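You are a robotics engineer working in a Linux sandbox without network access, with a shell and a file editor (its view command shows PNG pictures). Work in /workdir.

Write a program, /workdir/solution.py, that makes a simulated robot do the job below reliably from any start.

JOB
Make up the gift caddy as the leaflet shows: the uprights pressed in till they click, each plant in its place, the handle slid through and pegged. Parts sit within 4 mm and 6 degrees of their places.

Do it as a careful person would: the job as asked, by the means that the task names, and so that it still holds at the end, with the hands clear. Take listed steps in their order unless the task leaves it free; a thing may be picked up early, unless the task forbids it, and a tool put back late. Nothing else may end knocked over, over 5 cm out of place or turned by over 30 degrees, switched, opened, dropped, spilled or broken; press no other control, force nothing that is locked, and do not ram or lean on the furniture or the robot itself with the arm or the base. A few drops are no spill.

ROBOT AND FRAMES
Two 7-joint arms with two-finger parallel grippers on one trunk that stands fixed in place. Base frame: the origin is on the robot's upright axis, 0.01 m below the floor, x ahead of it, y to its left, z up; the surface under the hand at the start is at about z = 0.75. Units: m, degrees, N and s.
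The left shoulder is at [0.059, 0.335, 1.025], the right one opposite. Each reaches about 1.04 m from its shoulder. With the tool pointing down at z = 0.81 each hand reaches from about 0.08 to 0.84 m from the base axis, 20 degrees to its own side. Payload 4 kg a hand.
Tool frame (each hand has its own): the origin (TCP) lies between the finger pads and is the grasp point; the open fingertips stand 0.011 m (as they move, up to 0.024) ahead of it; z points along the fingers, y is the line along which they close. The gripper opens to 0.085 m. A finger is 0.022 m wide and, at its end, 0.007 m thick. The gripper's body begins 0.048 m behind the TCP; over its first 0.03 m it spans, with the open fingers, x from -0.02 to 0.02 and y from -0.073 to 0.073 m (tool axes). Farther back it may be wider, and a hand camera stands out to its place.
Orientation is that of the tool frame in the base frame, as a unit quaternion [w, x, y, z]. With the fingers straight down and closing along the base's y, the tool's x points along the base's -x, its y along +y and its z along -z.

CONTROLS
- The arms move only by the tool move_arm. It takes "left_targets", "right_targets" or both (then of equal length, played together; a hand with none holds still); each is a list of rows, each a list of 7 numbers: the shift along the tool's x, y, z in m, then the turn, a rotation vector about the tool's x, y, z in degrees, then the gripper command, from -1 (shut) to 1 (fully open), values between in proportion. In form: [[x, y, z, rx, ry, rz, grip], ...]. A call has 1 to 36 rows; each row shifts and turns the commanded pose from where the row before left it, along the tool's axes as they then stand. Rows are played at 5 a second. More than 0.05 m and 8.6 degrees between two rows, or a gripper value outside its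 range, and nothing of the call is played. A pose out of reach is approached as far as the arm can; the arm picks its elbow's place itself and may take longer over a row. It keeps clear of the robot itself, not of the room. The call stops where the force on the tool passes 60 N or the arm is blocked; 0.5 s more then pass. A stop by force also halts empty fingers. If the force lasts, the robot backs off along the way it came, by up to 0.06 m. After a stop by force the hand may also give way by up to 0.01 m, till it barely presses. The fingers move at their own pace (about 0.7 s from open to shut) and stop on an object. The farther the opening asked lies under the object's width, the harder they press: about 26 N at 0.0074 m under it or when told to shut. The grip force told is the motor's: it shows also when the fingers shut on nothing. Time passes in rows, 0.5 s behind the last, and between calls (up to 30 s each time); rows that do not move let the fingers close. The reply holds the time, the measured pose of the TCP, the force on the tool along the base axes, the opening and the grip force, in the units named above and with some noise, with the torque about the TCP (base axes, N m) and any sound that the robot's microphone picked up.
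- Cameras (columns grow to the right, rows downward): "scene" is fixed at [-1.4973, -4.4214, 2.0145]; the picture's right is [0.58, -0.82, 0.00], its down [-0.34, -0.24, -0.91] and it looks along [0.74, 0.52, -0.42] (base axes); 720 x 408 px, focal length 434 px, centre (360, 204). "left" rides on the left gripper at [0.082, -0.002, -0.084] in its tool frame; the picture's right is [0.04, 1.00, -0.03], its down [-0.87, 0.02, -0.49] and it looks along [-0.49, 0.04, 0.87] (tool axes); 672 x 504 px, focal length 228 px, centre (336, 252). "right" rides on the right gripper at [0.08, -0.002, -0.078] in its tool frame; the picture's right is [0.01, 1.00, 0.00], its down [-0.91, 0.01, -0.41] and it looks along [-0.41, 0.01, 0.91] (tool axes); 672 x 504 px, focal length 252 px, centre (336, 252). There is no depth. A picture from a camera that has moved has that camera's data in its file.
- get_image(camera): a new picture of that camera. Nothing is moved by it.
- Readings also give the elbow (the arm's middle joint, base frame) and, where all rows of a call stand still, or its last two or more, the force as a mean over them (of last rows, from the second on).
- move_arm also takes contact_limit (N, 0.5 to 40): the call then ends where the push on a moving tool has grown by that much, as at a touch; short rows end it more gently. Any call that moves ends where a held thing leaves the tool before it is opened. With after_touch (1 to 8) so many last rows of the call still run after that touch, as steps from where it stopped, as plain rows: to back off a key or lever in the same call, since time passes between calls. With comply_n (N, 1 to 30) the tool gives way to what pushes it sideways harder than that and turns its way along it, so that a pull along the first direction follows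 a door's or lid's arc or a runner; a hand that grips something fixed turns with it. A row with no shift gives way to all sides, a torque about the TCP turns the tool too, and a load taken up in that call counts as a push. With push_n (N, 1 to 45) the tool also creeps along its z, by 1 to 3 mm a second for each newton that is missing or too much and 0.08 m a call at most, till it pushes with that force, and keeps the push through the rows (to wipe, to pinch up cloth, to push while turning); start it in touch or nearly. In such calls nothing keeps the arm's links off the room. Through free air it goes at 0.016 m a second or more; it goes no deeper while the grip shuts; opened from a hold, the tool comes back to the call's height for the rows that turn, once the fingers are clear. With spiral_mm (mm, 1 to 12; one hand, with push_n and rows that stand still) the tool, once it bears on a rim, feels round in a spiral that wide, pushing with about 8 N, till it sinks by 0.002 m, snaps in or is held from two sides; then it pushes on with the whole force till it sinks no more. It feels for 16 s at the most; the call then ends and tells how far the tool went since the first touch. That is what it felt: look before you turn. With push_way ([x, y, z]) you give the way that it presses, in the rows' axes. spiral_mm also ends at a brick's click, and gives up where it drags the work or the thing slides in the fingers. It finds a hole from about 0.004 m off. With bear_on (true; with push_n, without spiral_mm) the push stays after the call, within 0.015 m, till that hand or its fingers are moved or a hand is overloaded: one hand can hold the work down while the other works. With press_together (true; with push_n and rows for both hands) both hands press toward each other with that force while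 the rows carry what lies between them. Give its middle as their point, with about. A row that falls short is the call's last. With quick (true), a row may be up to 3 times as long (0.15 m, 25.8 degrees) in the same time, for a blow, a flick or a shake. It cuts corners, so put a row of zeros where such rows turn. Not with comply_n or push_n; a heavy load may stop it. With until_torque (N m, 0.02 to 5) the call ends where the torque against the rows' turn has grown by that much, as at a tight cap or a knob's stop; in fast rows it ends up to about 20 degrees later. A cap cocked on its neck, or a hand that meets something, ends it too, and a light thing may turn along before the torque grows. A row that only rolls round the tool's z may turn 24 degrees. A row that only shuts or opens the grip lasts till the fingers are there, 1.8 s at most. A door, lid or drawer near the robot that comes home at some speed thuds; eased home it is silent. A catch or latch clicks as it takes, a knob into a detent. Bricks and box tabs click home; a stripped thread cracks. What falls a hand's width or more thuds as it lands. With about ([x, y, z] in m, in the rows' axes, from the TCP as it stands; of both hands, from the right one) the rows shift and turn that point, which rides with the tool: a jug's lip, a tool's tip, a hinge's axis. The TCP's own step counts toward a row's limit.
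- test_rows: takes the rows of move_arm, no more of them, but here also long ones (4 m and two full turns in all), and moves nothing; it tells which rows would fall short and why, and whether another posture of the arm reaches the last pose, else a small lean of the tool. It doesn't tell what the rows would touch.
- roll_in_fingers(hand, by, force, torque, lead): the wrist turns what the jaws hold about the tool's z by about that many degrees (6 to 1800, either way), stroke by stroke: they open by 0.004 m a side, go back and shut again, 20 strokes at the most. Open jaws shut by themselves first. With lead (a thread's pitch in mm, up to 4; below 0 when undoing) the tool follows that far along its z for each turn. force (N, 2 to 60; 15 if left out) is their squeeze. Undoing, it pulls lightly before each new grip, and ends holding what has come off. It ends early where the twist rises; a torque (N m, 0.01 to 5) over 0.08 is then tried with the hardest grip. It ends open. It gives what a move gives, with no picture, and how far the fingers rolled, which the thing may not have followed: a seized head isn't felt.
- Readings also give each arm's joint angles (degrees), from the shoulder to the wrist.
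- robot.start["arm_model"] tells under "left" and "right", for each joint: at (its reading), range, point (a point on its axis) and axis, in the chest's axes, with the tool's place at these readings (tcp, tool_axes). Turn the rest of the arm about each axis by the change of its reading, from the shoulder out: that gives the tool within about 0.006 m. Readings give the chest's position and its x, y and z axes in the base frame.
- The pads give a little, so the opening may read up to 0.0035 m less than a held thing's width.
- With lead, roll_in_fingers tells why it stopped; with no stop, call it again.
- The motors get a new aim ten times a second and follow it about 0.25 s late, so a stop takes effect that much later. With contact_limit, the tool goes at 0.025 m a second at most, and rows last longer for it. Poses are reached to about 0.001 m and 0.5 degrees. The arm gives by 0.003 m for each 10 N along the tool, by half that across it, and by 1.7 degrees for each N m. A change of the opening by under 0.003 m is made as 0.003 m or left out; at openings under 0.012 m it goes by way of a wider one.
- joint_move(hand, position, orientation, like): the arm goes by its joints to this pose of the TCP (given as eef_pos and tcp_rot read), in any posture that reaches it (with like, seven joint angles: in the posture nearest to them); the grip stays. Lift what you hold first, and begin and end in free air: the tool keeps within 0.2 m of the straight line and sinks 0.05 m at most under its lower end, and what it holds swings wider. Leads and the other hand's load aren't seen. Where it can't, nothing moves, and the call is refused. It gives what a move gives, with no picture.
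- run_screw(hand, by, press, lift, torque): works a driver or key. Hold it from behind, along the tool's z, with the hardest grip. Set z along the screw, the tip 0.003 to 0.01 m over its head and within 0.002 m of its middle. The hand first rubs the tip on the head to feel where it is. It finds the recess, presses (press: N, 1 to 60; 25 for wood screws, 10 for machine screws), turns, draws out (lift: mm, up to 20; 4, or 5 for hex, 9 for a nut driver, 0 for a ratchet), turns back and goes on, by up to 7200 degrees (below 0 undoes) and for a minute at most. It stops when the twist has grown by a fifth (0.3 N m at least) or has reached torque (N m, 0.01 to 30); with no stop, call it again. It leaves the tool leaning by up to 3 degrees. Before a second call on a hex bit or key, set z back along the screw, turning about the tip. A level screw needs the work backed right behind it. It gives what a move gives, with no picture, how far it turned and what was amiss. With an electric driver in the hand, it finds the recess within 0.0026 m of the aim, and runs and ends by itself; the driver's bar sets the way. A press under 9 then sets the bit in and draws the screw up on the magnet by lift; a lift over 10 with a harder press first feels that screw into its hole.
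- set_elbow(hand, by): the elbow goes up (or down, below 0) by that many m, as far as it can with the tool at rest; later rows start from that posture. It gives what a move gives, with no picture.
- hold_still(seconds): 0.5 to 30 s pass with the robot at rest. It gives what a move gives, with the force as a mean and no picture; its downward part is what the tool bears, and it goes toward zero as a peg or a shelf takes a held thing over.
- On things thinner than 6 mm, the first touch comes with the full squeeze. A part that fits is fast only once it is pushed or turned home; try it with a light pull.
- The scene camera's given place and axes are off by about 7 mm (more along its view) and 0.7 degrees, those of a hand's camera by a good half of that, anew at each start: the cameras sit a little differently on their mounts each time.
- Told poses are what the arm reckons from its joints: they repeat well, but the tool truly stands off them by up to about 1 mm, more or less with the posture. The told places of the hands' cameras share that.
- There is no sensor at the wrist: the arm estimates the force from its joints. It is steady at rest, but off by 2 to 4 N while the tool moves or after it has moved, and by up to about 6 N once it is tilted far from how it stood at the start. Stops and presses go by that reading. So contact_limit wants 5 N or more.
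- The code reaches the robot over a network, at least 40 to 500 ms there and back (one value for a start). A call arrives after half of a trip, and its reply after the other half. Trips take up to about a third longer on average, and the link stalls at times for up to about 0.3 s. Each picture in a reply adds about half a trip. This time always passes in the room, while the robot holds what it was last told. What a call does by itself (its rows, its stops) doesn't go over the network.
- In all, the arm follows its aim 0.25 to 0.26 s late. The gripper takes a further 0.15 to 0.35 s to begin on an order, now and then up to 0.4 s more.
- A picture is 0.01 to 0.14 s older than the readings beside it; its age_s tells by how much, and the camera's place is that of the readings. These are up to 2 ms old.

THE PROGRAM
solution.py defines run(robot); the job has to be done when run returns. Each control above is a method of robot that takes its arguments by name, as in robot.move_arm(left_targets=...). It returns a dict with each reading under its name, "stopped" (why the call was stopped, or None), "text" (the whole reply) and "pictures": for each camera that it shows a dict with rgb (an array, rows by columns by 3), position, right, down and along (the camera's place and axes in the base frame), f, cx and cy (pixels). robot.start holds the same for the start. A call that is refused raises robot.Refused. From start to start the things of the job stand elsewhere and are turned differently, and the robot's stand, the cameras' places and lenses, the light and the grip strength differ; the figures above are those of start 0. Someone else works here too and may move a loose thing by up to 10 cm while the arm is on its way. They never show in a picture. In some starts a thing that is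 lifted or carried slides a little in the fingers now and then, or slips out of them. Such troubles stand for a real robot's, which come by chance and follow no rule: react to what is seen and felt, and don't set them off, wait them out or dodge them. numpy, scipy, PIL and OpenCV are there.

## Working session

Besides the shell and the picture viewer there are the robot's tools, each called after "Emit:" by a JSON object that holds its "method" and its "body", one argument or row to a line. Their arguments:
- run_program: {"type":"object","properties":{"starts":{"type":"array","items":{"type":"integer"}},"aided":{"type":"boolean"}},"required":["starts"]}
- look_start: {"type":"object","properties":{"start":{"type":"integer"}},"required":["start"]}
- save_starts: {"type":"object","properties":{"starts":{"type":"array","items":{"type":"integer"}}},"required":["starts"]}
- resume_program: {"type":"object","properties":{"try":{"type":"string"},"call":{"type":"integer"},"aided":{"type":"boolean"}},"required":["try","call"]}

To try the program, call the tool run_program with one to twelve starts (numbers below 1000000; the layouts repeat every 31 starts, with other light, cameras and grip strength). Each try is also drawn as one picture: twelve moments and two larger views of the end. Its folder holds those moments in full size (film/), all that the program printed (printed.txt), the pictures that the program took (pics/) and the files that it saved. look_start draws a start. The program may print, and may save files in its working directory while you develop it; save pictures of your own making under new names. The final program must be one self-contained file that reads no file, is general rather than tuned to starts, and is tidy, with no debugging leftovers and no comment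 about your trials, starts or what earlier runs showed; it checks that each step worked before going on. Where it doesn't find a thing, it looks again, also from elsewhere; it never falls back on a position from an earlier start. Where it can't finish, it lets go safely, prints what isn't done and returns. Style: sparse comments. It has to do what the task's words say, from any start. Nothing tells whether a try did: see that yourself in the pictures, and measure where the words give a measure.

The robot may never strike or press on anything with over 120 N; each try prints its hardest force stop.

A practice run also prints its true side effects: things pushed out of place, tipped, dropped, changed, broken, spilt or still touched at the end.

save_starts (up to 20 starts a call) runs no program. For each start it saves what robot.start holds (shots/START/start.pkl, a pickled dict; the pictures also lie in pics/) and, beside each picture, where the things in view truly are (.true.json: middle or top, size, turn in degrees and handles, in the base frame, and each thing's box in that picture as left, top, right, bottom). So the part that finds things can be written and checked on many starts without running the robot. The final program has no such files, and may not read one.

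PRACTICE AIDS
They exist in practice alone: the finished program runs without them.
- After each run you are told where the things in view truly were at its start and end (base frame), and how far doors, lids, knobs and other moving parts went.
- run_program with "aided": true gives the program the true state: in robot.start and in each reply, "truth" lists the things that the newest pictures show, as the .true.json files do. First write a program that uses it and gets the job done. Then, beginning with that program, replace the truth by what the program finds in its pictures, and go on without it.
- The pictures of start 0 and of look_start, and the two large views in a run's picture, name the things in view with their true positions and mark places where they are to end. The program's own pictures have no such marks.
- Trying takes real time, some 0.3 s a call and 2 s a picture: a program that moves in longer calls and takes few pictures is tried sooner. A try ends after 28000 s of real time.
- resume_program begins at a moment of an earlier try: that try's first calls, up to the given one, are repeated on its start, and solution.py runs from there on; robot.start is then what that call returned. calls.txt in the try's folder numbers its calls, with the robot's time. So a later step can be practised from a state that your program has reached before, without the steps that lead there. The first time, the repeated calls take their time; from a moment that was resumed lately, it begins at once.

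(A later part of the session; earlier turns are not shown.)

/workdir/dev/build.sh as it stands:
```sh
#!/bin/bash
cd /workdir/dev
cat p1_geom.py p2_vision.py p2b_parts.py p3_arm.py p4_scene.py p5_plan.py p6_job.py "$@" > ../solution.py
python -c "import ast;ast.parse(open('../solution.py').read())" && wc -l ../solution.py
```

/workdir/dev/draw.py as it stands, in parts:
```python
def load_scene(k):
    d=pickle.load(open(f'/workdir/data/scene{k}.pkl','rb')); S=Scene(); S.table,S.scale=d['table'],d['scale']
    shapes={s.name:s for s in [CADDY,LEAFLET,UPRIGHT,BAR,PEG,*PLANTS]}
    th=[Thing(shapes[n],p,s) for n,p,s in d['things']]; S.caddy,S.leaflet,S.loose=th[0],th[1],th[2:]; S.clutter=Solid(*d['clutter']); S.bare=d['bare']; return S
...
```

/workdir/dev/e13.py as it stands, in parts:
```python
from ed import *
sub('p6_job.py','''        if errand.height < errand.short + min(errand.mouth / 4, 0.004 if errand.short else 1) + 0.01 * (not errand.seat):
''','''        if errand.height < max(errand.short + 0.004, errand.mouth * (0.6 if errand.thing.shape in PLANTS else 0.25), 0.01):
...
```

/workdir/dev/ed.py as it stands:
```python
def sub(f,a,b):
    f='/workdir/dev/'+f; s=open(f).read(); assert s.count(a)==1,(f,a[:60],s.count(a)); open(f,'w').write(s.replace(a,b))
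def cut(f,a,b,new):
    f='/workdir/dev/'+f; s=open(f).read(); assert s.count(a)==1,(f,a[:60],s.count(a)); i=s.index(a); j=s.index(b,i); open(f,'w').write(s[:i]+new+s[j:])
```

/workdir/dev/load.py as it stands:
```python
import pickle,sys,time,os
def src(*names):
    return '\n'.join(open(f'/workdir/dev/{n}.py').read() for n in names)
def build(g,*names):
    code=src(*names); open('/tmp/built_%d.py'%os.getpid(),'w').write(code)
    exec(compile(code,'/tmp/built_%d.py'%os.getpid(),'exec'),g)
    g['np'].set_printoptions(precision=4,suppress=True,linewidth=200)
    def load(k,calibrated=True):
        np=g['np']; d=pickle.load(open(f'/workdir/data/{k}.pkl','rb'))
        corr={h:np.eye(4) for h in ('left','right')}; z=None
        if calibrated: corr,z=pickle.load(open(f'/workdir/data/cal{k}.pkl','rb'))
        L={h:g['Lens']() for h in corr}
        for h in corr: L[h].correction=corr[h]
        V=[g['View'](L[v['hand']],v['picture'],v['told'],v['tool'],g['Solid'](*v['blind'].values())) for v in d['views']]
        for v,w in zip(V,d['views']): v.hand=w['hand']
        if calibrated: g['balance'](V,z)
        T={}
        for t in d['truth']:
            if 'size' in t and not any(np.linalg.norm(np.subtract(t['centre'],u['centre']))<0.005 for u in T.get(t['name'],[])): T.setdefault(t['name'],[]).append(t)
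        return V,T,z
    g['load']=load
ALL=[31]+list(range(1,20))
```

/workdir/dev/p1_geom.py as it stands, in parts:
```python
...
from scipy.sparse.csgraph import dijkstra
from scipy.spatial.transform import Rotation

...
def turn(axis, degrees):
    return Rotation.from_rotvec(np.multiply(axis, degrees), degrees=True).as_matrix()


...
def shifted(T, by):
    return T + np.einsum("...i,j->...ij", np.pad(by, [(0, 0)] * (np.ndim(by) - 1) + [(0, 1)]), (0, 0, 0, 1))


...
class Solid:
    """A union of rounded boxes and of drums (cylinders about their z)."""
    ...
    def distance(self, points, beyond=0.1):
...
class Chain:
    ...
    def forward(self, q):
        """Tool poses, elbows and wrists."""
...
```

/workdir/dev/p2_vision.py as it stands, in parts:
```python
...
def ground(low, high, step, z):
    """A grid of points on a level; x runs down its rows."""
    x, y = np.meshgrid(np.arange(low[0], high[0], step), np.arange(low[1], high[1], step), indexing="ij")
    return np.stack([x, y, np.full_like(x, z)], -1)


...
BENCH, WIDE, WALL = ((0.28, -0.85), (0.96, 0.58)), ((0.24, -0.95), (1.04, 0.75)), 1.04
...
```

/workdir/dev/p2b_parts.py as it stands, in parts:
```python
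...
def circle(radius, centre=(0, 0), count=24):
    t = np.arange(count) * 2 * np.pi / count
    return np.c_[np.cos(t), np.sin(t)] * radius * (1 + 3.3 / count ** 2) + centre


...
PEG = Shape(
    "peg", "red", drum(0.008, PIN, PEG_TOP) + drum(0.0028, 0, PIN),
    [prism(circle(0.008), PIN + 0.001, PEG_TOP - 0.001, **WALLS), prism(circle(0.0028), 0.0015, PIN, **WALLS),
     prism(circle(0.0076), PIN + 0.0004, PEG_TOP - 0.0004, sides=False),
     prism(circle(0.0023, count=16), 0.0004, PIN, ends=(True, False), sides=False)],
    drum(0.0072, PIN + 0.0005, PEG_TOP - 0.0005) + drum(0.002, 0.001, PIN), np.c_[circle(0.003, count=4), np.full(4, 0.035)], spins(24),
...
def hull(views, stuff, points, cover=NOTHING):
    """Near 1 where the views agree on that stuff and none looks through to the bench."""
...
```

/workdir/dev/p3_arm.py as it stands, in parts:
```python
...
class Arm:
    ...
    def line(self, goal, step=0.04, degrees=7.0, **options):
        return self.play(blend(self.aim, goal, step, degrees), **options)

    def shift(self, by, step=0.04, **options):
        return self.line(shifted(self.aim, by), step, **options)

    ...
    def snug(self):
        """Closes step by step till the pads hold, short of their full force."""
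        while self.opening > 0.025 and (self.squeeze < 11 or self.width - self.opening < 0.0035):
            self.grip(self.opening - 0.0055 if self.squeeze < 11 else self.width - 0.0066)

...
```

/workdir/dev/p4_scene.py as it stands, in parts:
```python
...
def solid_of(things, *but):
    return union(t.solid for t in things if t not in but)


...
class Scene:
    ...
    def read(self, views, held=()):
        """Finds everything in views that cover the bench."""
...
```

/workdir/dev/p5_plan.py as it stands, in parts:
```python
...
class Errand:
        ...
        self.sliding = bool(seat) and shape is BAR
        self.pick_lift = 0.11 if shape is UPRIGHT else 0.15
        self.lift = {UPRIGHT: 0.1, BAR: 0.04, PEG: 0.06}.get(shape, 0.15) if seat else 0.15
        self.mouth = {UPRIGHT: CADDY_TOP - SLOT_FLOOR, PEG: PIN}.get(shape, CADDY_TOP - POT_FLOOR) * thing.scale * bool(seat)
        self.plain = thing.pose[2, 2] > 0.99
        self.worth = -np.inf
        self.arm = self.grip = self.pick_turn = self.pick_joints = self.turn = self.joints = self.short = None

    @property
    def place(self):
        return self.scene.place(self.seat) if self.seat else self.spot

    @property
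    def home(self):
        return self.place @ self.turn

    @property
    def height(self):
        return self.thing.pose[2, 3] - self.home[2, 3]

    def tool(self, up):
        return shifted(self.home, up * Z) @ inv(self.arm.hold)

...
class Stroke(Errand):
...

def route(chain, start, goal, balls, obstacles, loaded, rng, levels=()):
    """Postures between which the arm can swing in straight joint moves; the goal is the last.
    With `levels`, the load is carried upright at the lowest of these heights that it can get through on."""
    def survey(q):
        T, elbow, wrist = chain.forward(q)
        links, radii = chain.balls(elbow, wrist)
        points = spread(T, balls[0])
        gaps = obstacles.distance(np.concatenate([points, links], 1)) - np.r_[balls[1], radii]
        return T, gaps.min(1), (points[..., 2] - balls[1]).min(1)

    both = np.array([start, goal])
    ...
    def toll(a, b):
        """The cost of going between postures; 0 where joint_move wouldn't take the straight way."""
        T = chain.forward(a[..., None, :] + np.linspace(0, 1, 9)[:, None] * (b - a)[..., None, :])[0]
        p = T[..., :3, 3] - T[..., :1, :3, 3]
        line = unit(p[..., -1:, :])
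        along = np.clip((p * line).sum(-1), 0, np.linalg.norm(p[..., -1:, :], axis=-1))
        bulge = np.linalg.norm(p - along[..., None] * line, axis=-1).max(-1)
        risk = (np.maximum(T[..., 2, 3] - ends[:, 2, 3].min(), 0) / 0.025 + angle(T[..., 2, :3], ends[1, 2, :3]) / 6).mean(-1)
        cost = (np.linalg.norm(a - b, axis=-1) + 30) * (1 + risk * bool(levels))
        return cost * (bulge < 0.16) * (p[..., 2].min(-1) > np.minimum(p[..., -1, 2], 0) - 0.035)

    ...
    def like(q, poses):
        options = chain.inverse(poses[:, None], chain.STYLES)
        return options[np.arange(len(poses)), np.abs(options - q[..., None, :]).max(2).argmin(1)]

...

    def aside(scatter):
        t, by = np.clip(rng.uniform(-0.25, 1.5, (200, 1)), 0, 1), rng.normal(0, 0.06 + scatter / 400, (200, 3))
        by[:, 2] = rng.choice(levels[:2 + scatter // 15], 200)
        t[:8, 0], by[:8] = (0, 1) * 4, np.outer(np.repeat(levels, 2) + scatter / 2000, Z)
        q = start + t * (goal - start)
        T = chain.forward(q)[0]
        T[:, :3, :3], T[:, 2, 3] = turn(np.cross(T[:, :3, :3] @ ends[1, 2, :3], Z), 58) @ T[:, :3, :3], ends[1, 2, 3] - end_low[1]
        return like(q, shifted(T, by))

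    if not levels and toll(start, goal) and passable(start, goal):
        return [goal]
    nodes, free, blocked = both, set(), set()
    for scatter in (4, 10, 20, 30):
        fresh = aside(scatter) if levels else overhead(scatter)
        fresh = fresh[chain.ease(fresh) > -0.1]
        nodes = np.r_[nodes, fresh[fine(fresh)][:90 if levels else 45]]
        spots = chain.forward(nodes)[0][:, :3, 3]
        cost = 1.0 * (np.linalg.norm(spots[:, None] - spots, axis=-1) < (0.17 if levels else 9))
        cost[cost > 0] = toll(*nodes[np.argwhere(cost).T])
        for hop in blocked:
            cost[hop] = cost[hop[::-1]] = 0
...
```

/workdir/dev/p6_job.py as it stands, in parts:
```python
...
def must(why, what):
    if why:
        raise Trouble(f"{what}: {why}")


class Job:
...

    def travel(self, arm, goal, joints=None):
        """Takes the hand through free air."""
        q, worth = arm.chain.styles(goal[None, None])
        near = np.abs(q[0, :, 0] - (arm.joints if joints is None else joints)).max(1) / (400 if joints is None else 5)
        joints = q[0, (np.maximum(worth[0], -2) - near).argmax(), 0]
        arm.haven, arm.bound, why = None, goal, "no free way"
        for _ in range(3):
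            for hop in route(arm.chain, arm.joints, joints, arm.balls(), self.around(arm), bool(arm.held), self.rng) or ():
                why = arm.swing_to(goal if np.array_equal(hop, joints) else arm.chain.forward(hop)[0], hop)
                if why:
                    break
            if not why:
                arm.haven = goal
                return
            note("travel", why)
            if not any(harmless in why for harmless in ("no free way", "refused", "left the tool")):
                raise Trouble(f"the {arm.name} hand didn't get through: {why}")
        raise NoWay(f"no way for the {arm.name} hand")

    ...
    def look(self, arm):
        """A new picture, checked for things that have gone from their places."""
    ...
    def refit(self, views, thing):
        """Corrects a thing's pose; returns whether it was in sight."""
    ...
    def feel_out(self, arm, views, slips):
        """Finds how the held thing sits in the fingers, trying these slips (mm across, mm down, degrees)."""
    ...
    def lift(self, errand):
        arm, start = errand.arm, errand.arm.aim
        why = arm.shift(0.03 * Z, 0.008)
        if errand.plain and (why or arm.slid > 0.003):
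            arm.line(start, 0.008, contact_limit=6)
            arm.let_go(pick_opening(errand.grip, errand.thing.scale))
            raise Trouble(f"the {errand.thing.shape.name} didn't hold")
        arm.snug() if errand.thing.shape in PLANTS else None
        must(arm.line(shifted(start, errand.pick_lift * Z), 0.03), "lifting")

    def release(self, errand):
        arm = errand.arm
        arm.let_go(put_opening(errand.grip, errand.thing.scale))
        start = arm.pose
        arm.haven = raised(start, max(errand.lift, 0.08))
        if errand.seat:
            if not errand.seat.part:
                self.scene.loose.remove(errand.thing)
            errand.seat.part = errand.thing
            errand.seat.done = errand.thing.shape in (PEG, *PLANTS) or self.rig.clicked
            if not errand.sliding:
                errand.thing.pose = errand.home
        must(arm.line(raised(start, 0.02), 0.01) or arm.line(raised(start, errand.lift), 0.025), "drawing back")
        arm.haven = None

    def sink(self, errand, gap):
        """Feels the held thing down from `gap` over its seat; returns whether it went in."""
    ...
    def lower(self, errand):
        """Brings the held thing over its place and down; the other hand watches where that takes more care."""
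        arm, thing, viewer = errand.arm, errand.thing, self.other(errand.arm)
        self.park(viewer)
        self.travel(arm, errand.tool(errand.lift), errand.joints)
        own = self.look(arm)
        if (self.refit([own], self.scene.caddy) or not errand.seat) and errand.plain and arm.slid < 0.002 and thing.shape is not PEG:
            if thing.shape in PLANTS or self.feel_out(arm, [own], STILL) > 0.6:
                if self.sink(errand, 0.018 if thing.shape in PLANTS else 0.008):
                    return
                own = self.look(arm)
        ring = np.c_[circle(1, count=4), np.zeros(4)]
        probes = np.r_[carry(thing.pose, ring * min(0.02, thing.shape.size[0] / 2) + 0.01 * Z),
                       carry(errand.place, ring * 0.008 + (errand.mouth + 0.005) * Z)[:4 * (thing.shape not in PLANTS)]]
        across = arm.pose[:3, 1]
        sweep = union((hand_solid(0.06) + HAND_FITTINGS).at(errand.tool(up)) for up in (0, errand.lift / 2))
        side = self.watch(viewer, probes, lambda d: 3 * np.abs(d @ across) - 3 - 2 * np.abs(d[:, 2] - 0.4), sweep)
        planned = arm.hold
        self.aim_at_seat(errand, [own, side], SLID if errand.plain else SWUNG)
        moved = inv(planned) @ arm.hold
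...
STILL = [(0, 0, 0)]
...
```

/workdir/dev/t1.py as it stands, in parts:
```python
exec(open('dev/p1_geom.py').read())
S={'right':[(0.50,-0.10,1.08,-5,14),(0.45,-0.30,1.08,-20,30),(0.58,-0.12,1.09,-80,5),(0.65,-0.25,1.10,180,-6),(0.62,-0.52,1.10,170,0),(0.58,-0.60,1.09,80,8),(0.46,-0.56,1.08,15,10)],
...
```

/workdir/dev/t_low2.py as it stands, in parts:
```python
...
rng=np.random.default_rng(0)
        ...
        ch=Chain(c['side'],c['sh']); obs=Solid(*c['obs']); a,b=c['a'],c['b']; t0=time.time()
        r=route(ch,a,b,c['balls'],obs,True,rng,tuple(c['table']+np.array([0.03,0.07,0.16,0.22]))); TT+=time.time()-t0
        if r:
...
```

```bash
cd /workdir/dev; python - <<'EOF'
from ed import *
sub('p5_plan.py','for scatter in (4, 10, 20, 30):','for scatter in (4, 7, 10, 14, 20, 30) if levels else (4, 10, 20, 30):')
sub('p6_job.py','def travel(self, arm, goal, joints=None):','def travel(self, arm, goal, joints=None, levels=()):')
sub('p6_job.py','bool(arm.held), self.rng) or ()','bool(arm.held), self.rng, levels) or ()')
sub('p6_job.py','''        arm.snug() if errand.thing.shape in PLANTS else None
        must(arm.line(shifted(start, errand.pick_lift * Z), 0.03), "lifting")
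''','''        if errand.thing.shape in PLANTS:
            arm.snug()
        if not errand.low:
            must(arm.line(shifted(start, errand.pick_lift * Z), 0.03), "lifting")

    def bring(self, errand):
        """Takes the held thing over its place; a plant stays close to the bench, as it would roll away after a long fall."""
        arm, table = errand.arm, self.scene.table
        if errand.low:
            try:
                with suppress(NoWay):
                    return self.travel(arm, errand.tool(errand.mouth + 0.033), errand.joints, [table + z for z in (0.03, 0.07, 0.16, 0.22)])
            finally:
                arm.haven = shifted(arm.pose, max(errand.lift - errand.height, 0.02) * Z)
            must(arm.line(arm.haven, 0.03), "lifting")
        self.travel(arm, errand.tool(errand.lift), errand.joints)
''')
cut('p6_job.py','''        self.travel(arm, errand.tool(errand.lift), errand.joints)
        own = self.look(arm)
''','''        ring = np.c_''','''        self.bring(errand)
        if errand.plain and thing.shape is not PEG:
            own = self.look(arm)
            if (self.refit([own], self.scene.caddy) or not errand.seat) and arm.slid < 0.002:
                if (errand.low or self.feel_out(arm, [own], STILL) > 0.6) and self.sink(errand, 0.018 if errand.low else 0.008):
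                    return
        if errand.low:
            must(arm.shift((errand.lift - errand.height) * Z, 0.02), "lifting")
        own = self.look(arm)
''')
sub('p5_plan.py','''    @property
    def place(self):''','''    @property
    def low(self):
        return self.plain and self.thing.shape in PLANTS

    @property
    def place(self):''')
EOF
grep -n "slid\|PLAN" ../runs/033_start64/log.txt | head -3; for r in ../runs/033_start*; do echo -n "$r "; awk '/PLAN/{p=($0~/heather|cycl/)} p&&/ watch /{n++} END{print n+0}' $r/log.txt; done; python - <<'EOF'
import pickle
D=pickle.load(open('/workdir/runs/033_start64/views.pkl','rb'))
print({t['name']:t.get('size') for d in D for t in d['truth'] or []})
EOF
grep -n "" ../runs/033_start38/log.txt | sed -n '/409 /,$p' | cut -c1-170 | head -50
```

```text
5:43 85 PLAN right upright [523.1 -512.4] w56 lean 24 short 0 worth 5.7 seat [113.3 0.0 5.5]
26:79 164 PLAN right upright [522.7 -445.7] w12 lean 0 short 0 worth 6.7 seat [-113.3 0.0 5.5]
50:116 216 PLAN right red cyclamen [553.8 -82.3] w53 lean 0 short 0 worth 6.8 seat [0.0 44.0 6.0]
../runs/033_start34 4
../runs/033_start37 4
../runs/033_start38 2
../runs/033_start40 1
../runs/033_start41 4
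../runs/033_start45 3
../runs/033_start47 0
../runs/033_start48 0
../runs/033_start50 3
../runs/033_start64 0
../runs/033_start66 2
../runs/033_start67 0
{'plant caddy': [0.264, 0.169, 0.041], 'mini heather': [0.058, 0.056, 0.143], 'mini cyclamen': [0.058, 0.056, 0.121], 'handle peg': [0.016, 0.016, 0.044], 'handle bar': [0.317, 0.016, 0.021], 'handle upright': [0.012, 0.058, 0.194], 'parts holder': [0.206, 0.093, 0.027], 'baby pumpkin': [0.054, 0.055, 0.038], 'leaflet': [0.452, 0.207, 0.286], 'card punnet right inner wall': None}
116:409 933 TROUBLE the white heather slipped out of the fingers
117:451 1029 check upright q0.92 d [-0.5 0.2 0.8] [0.0 0.1 0.0] err [0.4 -0.3 0.1] tilt 0
118:451 1029 off [-0.5 -0.1 0.8]
119:451 1029 check upright q0.94 d [0.5 0.4 0.7] [0.1 -0.2 -0.1] err [0.1 -0.8 0.4] tilt 0
120:451 1029 off [-0.4 0.1 0.7]
121:451 1029 check white heather 0.9665 3.222
122:451 1029 check red cyclamen 0.8501 5.833
123:451 1029 check purple heather 0.9948 4.558
124:451 1029 check purple heather 0.9888 10.29
125:451 1029 found wood [9.5 7.4 5.1 4.7]
126:451 1029 found plant [8.0]
127:451 1029 found red [7.8 7.5]
128:451 1029 found plant [7.8 5.7 5.6 5.5 5.5 4.6 4.1 3.8]
129:451 1029 stray white heather q1.00 d [0.0 0.0 0.0] [0.0 0.0 0.0] err [0.9 0.3 0.4] tilt 83
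130:451 1029 PLAN right red cyclamen [823.2 -16.9] w53 lean 36 short 0 worth 5.8 seat [0.0 -44.0 6.0]
131:461 1086 feel False -0.4246 [-1.8 -0.1 1.0]
132:468 1096 grip 51.7 54.67 23.7
133:474 1108 refit caddy q0.73 d [0.6 -0.4 0.0] [0.0 0.0 0.0] err [0.3 -0.9 0.5] tilt 0
134:478 1115 poise [0.2 -0.0 -0.4]
135:479 1120 feel True 3.663 [-2.2 1.3 2.2]
136:479 1120 down 0.06864
137:484 1127 refit caddy q0.82 d [-0.7 0.5 0.0] [0.0 -0.0 -0.0] err [-0.4 -0.4 0.5] tilt 0
138:484 1127 check red cyclamen 0.9577 1
139:484 1127 TROUBLE the white heather: out of reach
140:525 1224 check upright q0.93 d [-0.2 0.2 0.7] [0.0 0.1 -0.1] err [0.3 -0.3 0.1] tilt 0
141:525 1224 off [-0.6 -0.2 0.7]
142:525 1224 check upright q0.96 d [-0.2 0.0 0.8] [-0.0 -0.0 -0.1] err [0.1 -0.8 0.5] tilt 0
143:525 1224 off [-0.4 -0.1 0.8]
144:525 1224 check white heather 0.9099 3.049
145:525 1224 check red cyclamen 0.8531 4.182
146:525 1224 check purple heather 0.991 4.611
147:525 1224 check purple heather 0.9972 8.775
148:525 1224 check red cyclamen 0.9769 7.703
149:525 1224 found wood [9.0 6.9 5.6 5.0]
150:525 1224 found red [8.1 7.6]
151:525 1224 found plant [9.4 9.2 9.1 9.0 5.9 5.8 5.7 5.6]
152:525 1224 stray white heather q1.00 d [0.0 0.0 0.0] [0.0 0.0 0.0] err [0.8 -0.7 0.2] tilt 83
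153:525 1224 TROUBLE the white heather: out of reach
154:569 1362 check upright q0.92 d [0.2 -0.3 0.6] [-0.1 -0.0 -0.0] err [0.4 -0.6 -0.1] tilt 0
155:569 1362 off [-0.3 -0.1 0.6]
156:569 1362 check upright q0.96 d [-0.2 -0.4 0.9] [-0.1 0.1 0.0] err [-0.1 -1.2 0.5] tilt 0
157:569 1362 off [-0.0 -0.3 0.9]
158:569 1362 check white heather 0.9916 3.162
159:569 1362 check red cyclamen 0.7626 4.648
160:569 1362 check purple heather 1 4.431
161:569 1362 check purple heather 0.9867 9.102
162:569 1362 check red cyclamen 0.9749 9
163:569 1362 found wood [9.6 7.5 5.1 4.8]
164:569 1362 found red [8.3 7.2]
165:569 1362 found plant [9.6 9.5 9.5 9.4 6.4 6.4 6.4 6.4]
```

```bash
cd /workdir/dev; cat > t_clut.py <<'EOF'
from load import *
build(globals(),'p1_geom','p2_vision','p2b_parts')
import pickle,glob
names={}
for f in sorted(sum((glob.glob(f'/workdir/runs/{a}_start*/views.pkl') for a in sys.argv[1:]),[])):
    D=pickle.load(open(f,'rb')); T={}
    for d in D:
        for t in d['truth'] or []:
            if not any(w in t['name'] for w in ('caddy','mini','handle','leaflet')): T.setdefault((t['name'],tuple(np.round(t.get('centre',t.get('top',[0])),2))),t)
    C=[Solid(*d['clutter']) for d in D if d['things']]; o=[]
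    for (n,_),t in T.items():
        names[n]=names.get(n,0)+1
        if 'centre' in t and t.get('size'):
            c=np.array(t['centre']); h=np.array(t['size'])/2
            P=c+np.array([(0,0,h[2]),(h[0],0,0),(-h[0],0,0),(0,h[1],0),(0,-h[1],0)]) if 'pump' in n else c+np.array([(0,0,h[2])])
            o.append('%s %s %.0f/%.0f'%(n[:6],(c[:2]*1000).round().astype(int),C[0].distance(P).max()*1000,C[-1].distance(P).max()*1000))
    print(f.split('/')[3],*o,sep=' | ')
print(names)
EOF
python t_clut.py 033 | cut -c1-260
```

```text
033_start34 | baby p [461 616] 100/100 | parts  [ 653 -498] 0/0 | baby p [616 536] 100/100 | split  [ 865 -890] 47/47 | slat h [ 865 -890] 41/41
033_start37 | parts  [ 566 -466] 0/-27 | baby p [564 622] 100/100 | baby p [712 646] 100/100 | corner [  445 -1063] 100/100 | slat h [ 628 -904] 51/51
033_start38 | parts  [ 729 -552] -2/-27 | baby p [654 487] 100/100 | baby p [756 443] 100/100
033_start40 | baby p [479 677] 100/100 | parts  [ 711 -406] -1/-1 | baby p [697 646] 100/100 | split  [ 764 -852] 6/6 | slat h [ 764 -852] 1/1
033_start41 | baby p [483 645] 100/100 | parts  [ 631 -452] -0/-2 | baby p [594 598] 100/100 | split  [ 767 -867] 14/14
033_start45 | parts  [ 624 -588] 4/55 | baby p [517 519] 100/100 | baby p [730 544] 100/100 | slat h [ 746 -979] 100/100
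033_start47 | parts  [ 560 -395] 1/1 | split  [ 664 -823] 8/8 | slat h [ 664 -823] -13/-13 | corner [  437 -1030] 100/100 | baby p [560 619] 100/100 | baby p [712 625] 100/100
033_start48 | baby p [518 713] 100/100 | parts  [ 693 -422] -1/-1 | split  [ 689 -865] 24/24 | slat h [ 689 -865] 12/12
033_start50 | baby p [475 580] 100/100 | parts  [ 769 -419] -2/-2 | baby p [676 637] 100/100 | split  [ 830 -892] 40/40 | slat h [ 830 -892] 39/39
033_start64 | parts  [ 522 -522] 5/5 | baby p [525 600] 50/50 | baby p [668 556] 100/100
033_start66 | parts  [ 546 -402] 22/4 | baby p [480 697] 100/100 | baby p [582 688] 100/100 | split  [ 777 -805] 9/19
033_start67 | parts  [ 572 -469] -0/-29 | baby p [545 584] 34/34 | baby p [647 560] 100/100 | corner [  338 -1077] 100/100 | split  [ 520 -912] 63/63 | slat h [ 520 -912] 59/59
{'baby pumpkin': 23, 'parts holder': 12, 'card punnet right front ear': 7, 'card punnet front wall': 1, 'split slat': 8, 'slat holder': 8, 'corner cap': 3, 'card punnet right inner wall': 5, 'card punnet right wall top': 3, 'card punnet right outer wall': 1}
```

```bash
cd /workdir/dev; grep -n "^BENCH\|^WIDE\|^WALL" p*.py; cat p2_vision.py; cat load.py fake.py t_stray.py
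```

```text
p2_vision.py:100:BENCH, WIDE, WALL = ((0.28, -0.85), (0.96, 0.58)), ((0.24, -0.95), (1.04, 0.75)), 1.04
p2b_parts.py:89:WALLS = dict(ends=(False, False), step=0.0018)


# ---------------------------------------------------------------- pictures

class Lens:
    """What is learnt about a hand camera: the error of its mount, its colour cast and the bench's brightness."""

    def __init__(self):
        self.correction, self.cast = np.eye(4), np.zeros(3, np.float32)


def ramp(x, low, high):
    return np.clip((x - low) / (high - low), 0, 1).astype(np.float32)


def tones(rgb):
    """Redness and blueness against green, and brightness, all as logarithms."""
    c = np.log(rgb.astype(np.float32) + 4)
    return np.stack([c[..., 0] - c[..., 1], c[..., 2] - c[..., 1], c.mean(-1)], -1)


class View:
    """A picture with its camera. `blind` is what of the robot may stand in its way."""

    def __init__(self, lens, picture, told, tool, blind):
        self.lens, self.told, self.tool, self.blind = lens, told, tool, blind
        self.rgb = np.asarray(picture["rgb"], np.uint8)
        self.f, self.centre = float(picture["f"]), np.array([picture["cx"], picture["cy"]]) - 0.5
        self.size = np.array(self.rgb.shape[1::-1])

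    @property
    def camera(self):
        return self.told @ self.lens.correction

    @property
    def eye(self):
        return self.camera[:3, 3]

    def project(self, points):
        q = carry(inv(self.camera), points)
        return np.where(q[..., 2:] > 0.02, q[..., :2] / np.maximum(q[..., 2:], 0.02) * self.f + self.centre, -999.0)

    def rays(self, pixels):
        flat = (pixels - self.centre) / self.f
        return unit(np.concatenate([flat, np.ones_like(flat[..., :1])], -1)) @ self.camera[:3, :3].T

    def on_level(self, pixels, z):
        rays = self.rays(pixels)
        return self.eye + rays * (z - self.eye[2]) / np.minimum(rays[..., 2:], -1e-3)

    def framed(self, pixels, margin=3):
        return ((pixels > margin) & (pixels < self.size - 1 - margin)).all(-1)

    @cached_property
    def clear(self):
        """1 where the robot is not in the picture."""
        u, v = np.meshgrid(*(np.arange(1.5, n, 4) for n in self.size))
        free = ~self.blind.hides(self.eye, self.on_level(np.stack([u, v], -1), 0.7), 0.002)
        return cv2.erode(cv2.resize(free.astype(np.float32), tuple(self.size)), np.ones((3, 3)))

    @cached_property
    def smooth(self):
        return cv2.GaussianBlur(self.rgb.astype(np.float32), (0, 0), 0.7)

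    @cached_property
    def masks(self):
        """How much each pixel looks like each kind of stuff, from 0 to 1."""
        a, b, light = np.moveaxis(tones(self.smooth) - self.lens.cast, -1, 0)
        gloom = cv2.morphologyEx(light, cv2.MORPH_OPEN, np.ones((7, 7)))
        lit = ramp(light, -1.2, -0.9)
        red = ramp(a, 0.38, 0.55) * ramp(a - b, 0.25, 0.4) * lit
        wood = ramp(a - b, 0.1, 0.2) * ramp(a, -0.05, 0.03) * lit * (1 - red)
        green = ramp(-a, 0.06, 0.13) * ramp(-b, -0.03, 0.03) * ramp(gloom, -1.1, -0.8)
        bench = ramp(b - a, 0.08, 0.16) * ramp(b, -0.03, 0.03) * ramp(gloom, -0.65, -0.4)
        pale = ramp(np.hypot(a, b), 0.13, 0.08) * ramp(gloom, -0.4, -0.2)
        bloom = ramp(a, 0.15, 0.3) * ramp(b, -0.02, 0.1)
        plant = np.maximum(ramp(gloom, -0.45, -0.7) * (1 - wood) * (1 - green), np.maximum(red, bloom))
        return dict(red=red, wood=wood, green=green, bench=bench, pale=pale, plant=plant, paper=pale * ramp(light, 0.15, 0.35))


def sample(image, pixels):
    flat = np.reshape(pixels, (-1, 2)).astype(np.float32)
    maps = np.pad(flat, ((0, 1024 - len(flat) % 1024), (0, 0))).reshape(-1, 1024, 2)
    values = cv2.remap(image, maps, None, cv2.INTER_LINEAR).reshape((-1,) + image.shape[2:])
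    return values[:len(flat)].reshape(np.shape(pixels)[:-1] + image.shape[2:])


def ground(low, high, step, z):
    """A grid of points on a level; x runs down its rows."""
    x, y = np.meshgrid(np.arange(low[0], high[0], step), np.arange(low[1], high[1], step), indexing="ij")
    return np.stack([x, y, np.full_like(x, z)], -1)


def crossing(eyes, rays):
    """The points nearest to bundles of rays (axis -2 runs over a bundle)."""
    across = np.eye(3) - rays[..., :, None] * rays[..., None, :]
    return np.linalg.solve(across.sum(-3) + 1e-9 * np.eye(3), (across @ eyes[..., None]).sum(-3))[..., 0]


BENCH, WIDE, WALL = ((0.28, -0.85), (0.96, 0.58)), ((0.24, -0.95), (1.04, 0.75)), 1.04


def balance(views, table):
    """Finds each camera's cast from the palest things, and its brightness from the bench."""
    for lens in dict.fromkeys(v.lens for v in views):
        own = [v for v in views if v.lens is lens]
        pixels = np.concatenate([cv2.blur(v.rgb, (3, 3))[::4, ::4].reshape(-1, 3) for v in own])
        pale = tones(pixels[pixels.max(1) < 250])
        pale = pale[pale[:, 2] > np.percentile(pale[:, 2], 93)]
        grid = ground((0.42, -0.65), (0.8, 0.4), 0.01, table)
        bench = np.concatenate([sample(v.rgb, v.project(grid))[sample(v.clear, v.project(grid)) > 0.9] for v in own])
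        bench = tones(bench) - np.median(pale, 0) * (1, 1, 0)
        blue = bench[:, 1] - bench[:, 0] >= np.percentile(bench[:, 1] - bench[:, 0], 55)
        lens.cast = np.r_[np.median(pale, 0)[:2], np.median(bench[blue, 2])].astype(np.float32)
import pickle,sys,time,os
def src(*names):
    return '\n'.join(open(f'/workdir/dev/{n}.py').read() for n in names)
def build(g,*names):
    code=src(*names); open('/tmp/built_%d.py'%os.getpid(),'w').write(code)
    exec(compile(code,'/tmp/built_%d.py'%os.getpid(),'exec'),g)
    g['np'].set_printoptions(precision=4,suppress=True,linewidth=200)
    def load(k,calibrated=True):
        np=g['np']; d=pickle.load(open(f'/workdir/data/{k}.pkl','rb'))
        corr={h:np.eye(4) for h in ('left','right')}; z=None
        if calibrated: corr,z=pickle.load(open(f'/workdir/data/cal{k}.pkl','rb'))
        L={h:g['Lens']() for h in corr}
        for h in corr: L[h].correction=corr[h]
        V=[g['View'](L[v['hand']],v['picture'],v['told'],v['tool'],g['Solid'](*v['blind'].values())) for v in d['views']]
        for v,w in zip(V,d['views']): v.hand=w['hand']
        if calibrated: g['balance'](V,z)
        T={}
        for t in d['truth']:
            if 'size' in t and not any(np.linalg.norm(np.subtract(t['centre'],u['centre']))<0.005 for u in T.get(t['name'],[])): T.setdefault(t['name'],[]).append(t)
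        return V,T,z
    g['load']=load
ALL=[31]+list(range(1,20))
class FakeRobot:
    class Refused(Exception): pass
    def __init__(s,k=1):
        s.start=pickle.load(open('/workdir/shots/1/start.pkl','rb')); s.chains={h:Chain(SIDE[h],np.array([.059,.333*SIDE[h],1.025])) for h in HANDS}; s.hops=0
    def state(s,h,q):
        T,e,_=s.chains[h].forward(q); x,y,z,w=Rotation.from_matrix(T[:3,:3]).as_quat()
        return {'stopped':None,h+'_eef_pos':T[:3,3],h+'_tcp_rot':[w,x,y,z],h+'_joint angles':q,h+'_elbow':e}
    def joint_move(s,hand,position,orientation,like): s.hops+=1; return s.state(hand,like)
from load import *
from mont import mont
import time
build(globals(),'p1_geom','p2_vision','p2b_parts','p3_arm','p4_scene','draw')
def note(*w):
    if w[0] is True and w[1]=='found': print('  ',w[2],w[3].round(1))
    if isinstance(w[0],str) and w[0]=='stray':
        t=min((t for v in V for t in v.d['truth'] if 'centre' in t),key=lambda t:dist(t['centre'],w[1].middle)); print('  stray',w[1].shape.name,(w[1].middle*1000).round(),t['name'],round(dist(t['centre'],w[1].middle)*1000),t.get('tilt'))
for a in sys.argv[1:]:
    run,n=a.split(':'); n=int(n); R=load_run(run); K=[k for k in R if k<=n][-13:]; V=[R[k] for k in K]; S=V[-1].scene; t=time.time(); print(a); S.read(V); print('  t',round(time.time()-t),[(t.shape.name,(t.pose[:2,3]*1000).round()) for t in S.loose if t.shape in PLANTS])
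```

```bash
cd /workdir/dev; cat draw.py | head -60; cat > t_bench.py <<'EOF'
from load import *
build(globals(),'p1_geom','p2_vision','p2b_parts','p3_arm','p4_scene','draw')
ims=[]
for k in [int(a) for a in sys.argv[1:]]:
    V,T,z=load(k); S=load_scene(k); known=solid_of(S.things)+S.leaflet.solid
    grid=ground(*WIDE,0.005,S.table+0.02)
    b=hull(V,'bench',grid,known); w=hull(V,'wood',grid,known); r=hull(V,'red',grid,known); p=hull(V,'pale',grid,known)
    im=(np.dstack([b,np.maximum(w,p*0.6),np.maximum(r,w)])*255).astype(np.uint8); im[known.distance(grid)<0.003]=80
    im=np.ascontiguousarray(im[::-1,::-1])
    for t in T.get('baby pumpkin',[]): cv2.circle(im,(int((0.75-t['centre'][1])/0.005),int((1.04-t['centre'][0])/0.005)),9,(255,255,255))
    ims.append(im)
cv2.imwrite('/tmp/m.png',np.vstack([np.hstack(ims[i:i+3]) for i in range(0,len(ims),3)]))
EOF
sed -n '/^def hull/,/^def search/p' p2b_parts.py; python t_bench.py 31 1 2 3 5 7 9 12 14
```

```text
def load_scene(k):
    d=pickle.load(open(f'/workdir/data/scene{k}.pkl','rb')); S=Scene(); S.table,S.scale=d['table'],d['scale']
    shapes={s.name:s for s in [CADDY,LEAFLET,UPRIGHT,BAR,PEG,*PLANTS]}
    th=[Thing(shapes[n],p,s) for n,p,s in d['things']]; S.caddy,S.leaflet,S.loose=th[0],th[1],th[2:]; S.clutter=Solid(*d['clutter']); S.bare=d['bare']; return S
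def overlay(view,things,solid=None,zoom=1):
    im=cv2.resize(view.rgb,None,fx=zoom,fy=zoom,interpolation=cv2.INTER_CUBIC)
    def dot(P,c):
        for u,v in view.project(P):
            if view.framed(np.array([u,v])): cv2.circle(im,(int((u+.5)*zoom),int((v+.5)*zoom)),int(zoom>2)+int(zoom>5),c,-1)
    for t in things:
        o=t.shape.outline; P=carry(t.pose,o[:,:3]*t.scale); s=unit(view.eye-P)
        f=np.stack([((o[:,k:k+3]@t.pose[:3,:3].T)*s).sum(1) for k in (6,9)])
        dot(P[(f.max(0)>0)&((f.min(0)<0)|(o[:,12]>0))],(0,255,255))
    if solid is not None and len(solid.radius): dot(solid.balls(0.004)[0],(255,255,0))
    return im
def load_run(name):
    D=pickle.load(open(f'/workdir/runs/{name}/views.pkl','rb')); shapes={s.name:s for s in [CADDY,LEAFLET,UPRIGHT,BAR,PEG,*PLANTS]}; out={}
    last={d['hand']:d['lens'] for d in D}
    for d in D:
        L=Lens(); L.correction,L.cast=last[d['hand']] if not d['things'] else d['lens']
        v=View(L,dict(rgb=cv2.imdecode(d['png'],1),f=d['f'],cx=d['centre'][0],cy=d['centre'][1]),d['told'],d['tool'],Solid(*d['blind'])); v.d=d
        S=Scene(); S.table,S.scale=d['table'],d['scale']
        if d['things']:
            th=[Thing(shapes[n],p,s) for n,p,s in d['things']]; S.caddy,S.leaflet,S.loose=th[0],th[1],th[2:]
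        for s,(p,f) in zip(S.seats,d.get('seats',[])): s.part,s.done=(None if p is None else Thing(s.shape,p,S.scale)),f
        for s,f in zip(S.seats,d.get('filled',[])):
            if f: s.part,s.done=Thing(s.shape,S.place(s),S.scale),True
        if 'clutter' in d: S.clutter=Solid(*d['clutter'])
        v.scene=S; v.held=next((S.things[i+('filled' in d)] for i in d['held'].values()),None); out[d['n']]=v
    return out
def crop(view,im,point,zoom,half=(110,82)):
    u,v=((view.project(point)+.5)*zoom).astype(int); h=np.multiply(half,zoom).astype(int)
    return np.pad(im,((2000,2000),(2000,2000),(0,0)))[v+2000-h[1]:v+2000+h[1],u+2000-h[0]:u+2000+h[0]]

def show_edges(view,thing,reach,cover,zoom,im=None):
    if im is None: im=cv2.resize(np.clip(view.rgb*1.5,0,255).astype(np.uint8),None,fx=zoom,fy=zoom,interpolation=cv2.INTER_CUBIC)
    e=Edges(view,thing,reach,cover); P=view.project(carry(thing.pose,e.local*thing.scale)); m=e.misses(thing.pose,thing.scale)
    for p,n,d in zip(P,e.normal,m):
        a,b=((p+.5)*zoom).astype(int),((p-n*d+.5)*zoom).astype(int)
        cv2.line(im,tuple(map(int,a)),tuple(map(int,b)),(255,255,0),1); cv2.circle(im,tuple(map(int,a)),2,(0,255,255),-1)
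    return im
def hull(views, stuff, points, cover=NOTHING):
    """Near 1 where the views agree on that stuff and none looks through to the bench."""
    flat = np.reshape(points, (-1, 3))
    yes, seen, solid = np.zeros(len(flat)), np.full(len(flat), 0.1), np.ones(len(flat))
    others = {"paper": ["bench"], "bench": ["pale"], "wood": ["bench", "pale", "green"]}.get(stuff, ["bench", "pale"])
    for view in views:
        k = np.flatnonzero(solid > 0.05)
        pixels, masks = view.project(flat[k]), view.masks
        weight = sample(view.clear, pixels) * np.minimum(0.55 / np.linalg.norm(flat[k] - view.eye, axis=-1), 1) ** 2
        weight[weight > 0] *= ~cover.hides(view.eye, flat[k[weight > 0]], 0.004)
        behind = view.on_level(pixels, 0.74)[:, 0]
        weight *= behind < WALL if stuff == "wood" else 1  # the brick wall looks like wood
        solid[k] *= 1 - 0.6 * weight * sample(np.max([masks[o] for o in others], 0) * (1 - masks[stuff]), pixels)
        weight *= behind > 0.21 if stuff == "plant" else 1  # and the robot's stand is as dark as a pot
        yes[k] += weight * sample(masks[stuff], pixels)
        seen[k] += weight
    return (solid * np.minimum(1.3 * yes / seen, 1)).astype(np.float32).reshape(np.shape(points)[:-1])


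def search(views, stuff, solid, levels, table, yaws=(0,), count=1, apart=0.03, area=BENCH, cover=NOTHING, step=0.003):
```

View /tmp/m.png

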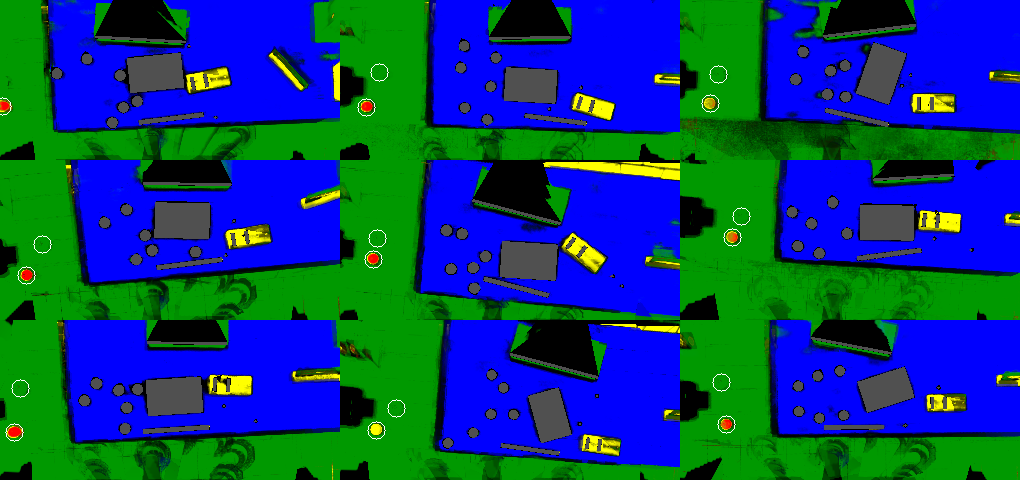

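```bash
cd /workdir/dev; python - <<'EOF'
from ed import *
s=open('p5_plan.py').read(); i=s.index('def route(')
r=s[i:]
r=r.replace('rng, levels=()):','rng, bench=None):').replace('With `levels`, the load is carried upright at the lowest of these heights that it can get through on.','With `bench` (a Scene) the load is carried upright and as low over it as there is room for.')
a=r.index('    def aside'); b=r.index('    if not levels and')
r=r[:a]+'''    def aside(scatter):
        levels = bench.table + np.array([0.03, 0.07, 0.16, 0.22])
        t, by = np.clip(rng.uniform(-0.25, 1.5, (200, 1)), 0, 1), rng.normal(0, 0.06 + scatter / 400, (200, 3))
        by[:, 2] = rng.choice(levels[:2 + scatter // 15], 200)
        t[:8, 0], by[:8] = (0, 1) * 4, np.outer(np.repeat(levels, 2) + scatter / 2000, Z)
        q = start + t * (goal - start)
        T = chain.forward(q)[0]
        T[:, :3, :3], T[:, 2, 3] = turn(np.cross(T[:, :3, :3] @ ends[1, 2, :3], Z), 58) @ T[:, :3, :3], ends[1, 2, 3] - end_low[1]
        over = Delaunay(bench.bare[:, :2]).find_simplex(T[:, :2, 3] + by[:, :2]) >= 0
        return like(q, shifted(T, by))[over | (by[:, 0] == 0)]

'''+r[b:]
r=r.replace('if levels else','if bench else').replace('bool(levels)','bool(bench)').replace('if not levels and','if not bench and')
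open('p5_plan.py','w').write(s[:i]+r)
sub('p1_geom.py','from scipy.spatial.transform','from scipy.spatial import Delaunay\nfrom scipy.spatial.transform')
sub('p6_job.py','joints=None, levels=()):','joints=None, bench=None):')
sub('p6_job.py','self.rng, levels) or','self.rng, bench) or')
sub('p6_job.py','[table + z for z in (0.03, 0.07, 0.16, 0.22)])','self.scene)')
sub('p6_job.py','arm, table = errand.arm, self.scene.table','arm = errand.arm')
sub('t_low2.py',"tuple(c['table']+np.array([0.03,0.07,0.16,0.22]))","load_scene(k)")
EOF
./par.sh t_low2.py; cat t_seq.py | head -40
```

```text
31 6:113/161/0° 3:66/74/0° 4:57/74/0° 4:67/74/0° 2:57/74/0° 3:51/74/0° 4s
1 5:50/72/1° 4:57/72/0° 3:64/72/0° 3:46/72/0° 4:52/72/0° 6:45/72/1° 7s
2 2:58/73/0° 2:60/74/0° 2:54/73/1° 4:103/161/0° 5:82/162/1° 7:49/73/1° 11s
3 2:60/74/1° 5:62/74/1° 4:106/159/1° 2:61/74/0° 3:62/74/0° 5:51/74/2° 6s
4 3:57/72/0° 4:53/72/0° 4:61/75/2° 3:51/72/0° 4:40/72/0° 4:47/72/0° 1s
5 4:39/75/0° 4:55/75/0° 3:63/75/0° 5:64/75/1° 5:50/75/1° 3:63/75/0° 5s
6 6:68/159/0° 2:62/75/0° 5:43/75/0° 4:99/160/0° 5:73/159/0° 6:78/161/1° 16s
7 5:62/74/1° 4:66/74/1° 5:58/74/0° 5:46/74/1° 5:47/74/0° 2:27/32/1° 3:55/74/0° 3s
8 3:48/73/1° 3:48/73/4° 4:50/73/0° 4:46/73/1° 6:53/73/1° 3:46/73/0° 3s
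9 3:62/75/0° 4:44/75/1° 4:62/75/0° 4:54/75/1° 3:50/75/1° 5:38/75/2° 2s
10 4:49/75/0° 4:53/75/0° 3:54/75/1° 6:57/75/1° 5:46/75/2° 3:48/75/0° 1s
11 5:41/73/0° 4:49/73/0° 5:45/73/0° 2:55/73/2° 5:56/73/0° 5:50/73/1° 2s
12 5:35/70/1° 3:61/70/0° 2:58/70/0° 3:37/70/0° 4:35/70/0° 4:30/70/2° 1s
13 6:79/161/0° 2:62/74/0° 5:39/73/0° 4:51/73/1° 4:43/73/1° 4:41/73/0° 5s
14 5:48/70/1° 4:61/161/1° 4:52/70/0° 5:43/70/1° 5:50/70/1° 5:36/70/1° 3s
15 2:63/71/0° 5:42/71/3° 4:51/71/1° 5:40/71/0° 5:40/71/0° 4:56/71/0° 3s
16 2:66/74/0° 4:55/74/1° 4:67/74/1° 3:48/74/0° 5:45/74/0° 5:39/74/1° 1s
17 4:56/72/1° 4:55/72/1° 3:49/72/1° 3:61/72/0° 2:60/72/0° 3:49/72/0° 5s
18 4:92/159/0° 3:47/71/0° 4:59/71/1° 2:60/71/0° 4:45/71/1° 4:50/71/0° 8s
19 5:51/71/4° 5:54/71/1° 4:43/71/0° 6:45/71/2° 5:48/71/0° 4:48/71/1° 5s
from load import *
build(globals(),'p1_geom','p2_vision','p2b_parts','p3_arm','p4_scene','p5_plan','p6_job','draw','fake')
cv2.setNumThreads(1)
def shuffle(S,rng):
    for _ in range(2000):
        c=copy(S.caddy); c.pose=frame((rng.uniform(.53,.74),rng.uniform(-.32,0),S.table),turn(Z,rng.uniform(-180,0)))
        P=c.solid.balls()[0]
        if (S.clutter+solid_of(S.loose)).distance(np.r_[P,carry(c.pose,ground((-.12,-.08),(.12,.08),.02,.015)).reshape(-1,3)]).min()>.02 and S.leaflet.solid.distance(P).min()>.03: S.caddy=c; return
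for k in ([int(a) for a in sys.argv[1:]] or ALL):
    R=FakeRobot(); J=Job(R); S=J.scene=load_scene(k%100); t0=time.time()
    if k>100: shuffle(S,np.random.default_rng(k))
    S.caddy.pose=S.caddy.like(frame(R=turn(Z,-90))); out=['%d (%.2f %.2f %.0f s%.2f)'%(k,*S.caddy.pose[:2,3],heading(S.caddy.pose[:3,0]),S.scale)]
    for _ in range(18):
        if not S.due: break
        seat=next((s for s in S.due if s.part),None)
        try: e=Stroke(S,seat.part,seat).plan(J.arms) if seat else J.choose(); must(not e.arm,'x')
        except Trouble:
            s=S.due[0]; out.append(s.shape.name[:3]+'=NONE'); 
            if not s.part: s.part=next(t for t in S.loose if t.shape is s.shape); S.loose.remove(s.part)
            s.part.pose=S.place(s); s.done=True; continue
        th=e.thing; out.append(th.shape.name[0]+e.arm.name[0].upper()+'%d'%abs(e.grip.lean)+'s'*int(e.short>.005)+'~'*(not e.seat)+('/%.1f'%e.worth)*int(e.worth<5))
        th.pose=e.home@frame(-e.short*X*e.sliding)
        if e.seat:
            if not e.seat.part: S.loose.remove(th)
            e.seat.part=th; e.seat.done=not(e.sliding and e.short)
            if th.shape in (PEG,UPRIGHT) and not press_stance(J.arms,th.point(0,0,th.shape.size[2]),S.obstacles(th)+STAND)[0]: out[-1]+='NOPRESS'
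    print(*out,'%.0fs'%(time.time()-t0),flush=True)
```

```bash
cd /workdir/dev; ./build.sh debug.py; python -c "import ast;ast.parse(open('/workdir/solution.py').read())"; df -h /workdir | tail -1; du -sh /workdir/runs
```

```text
2213 ../solution.py
/dev/vda        252G  8.9G   73G  11% /
7.1G	/workdir/runs
```

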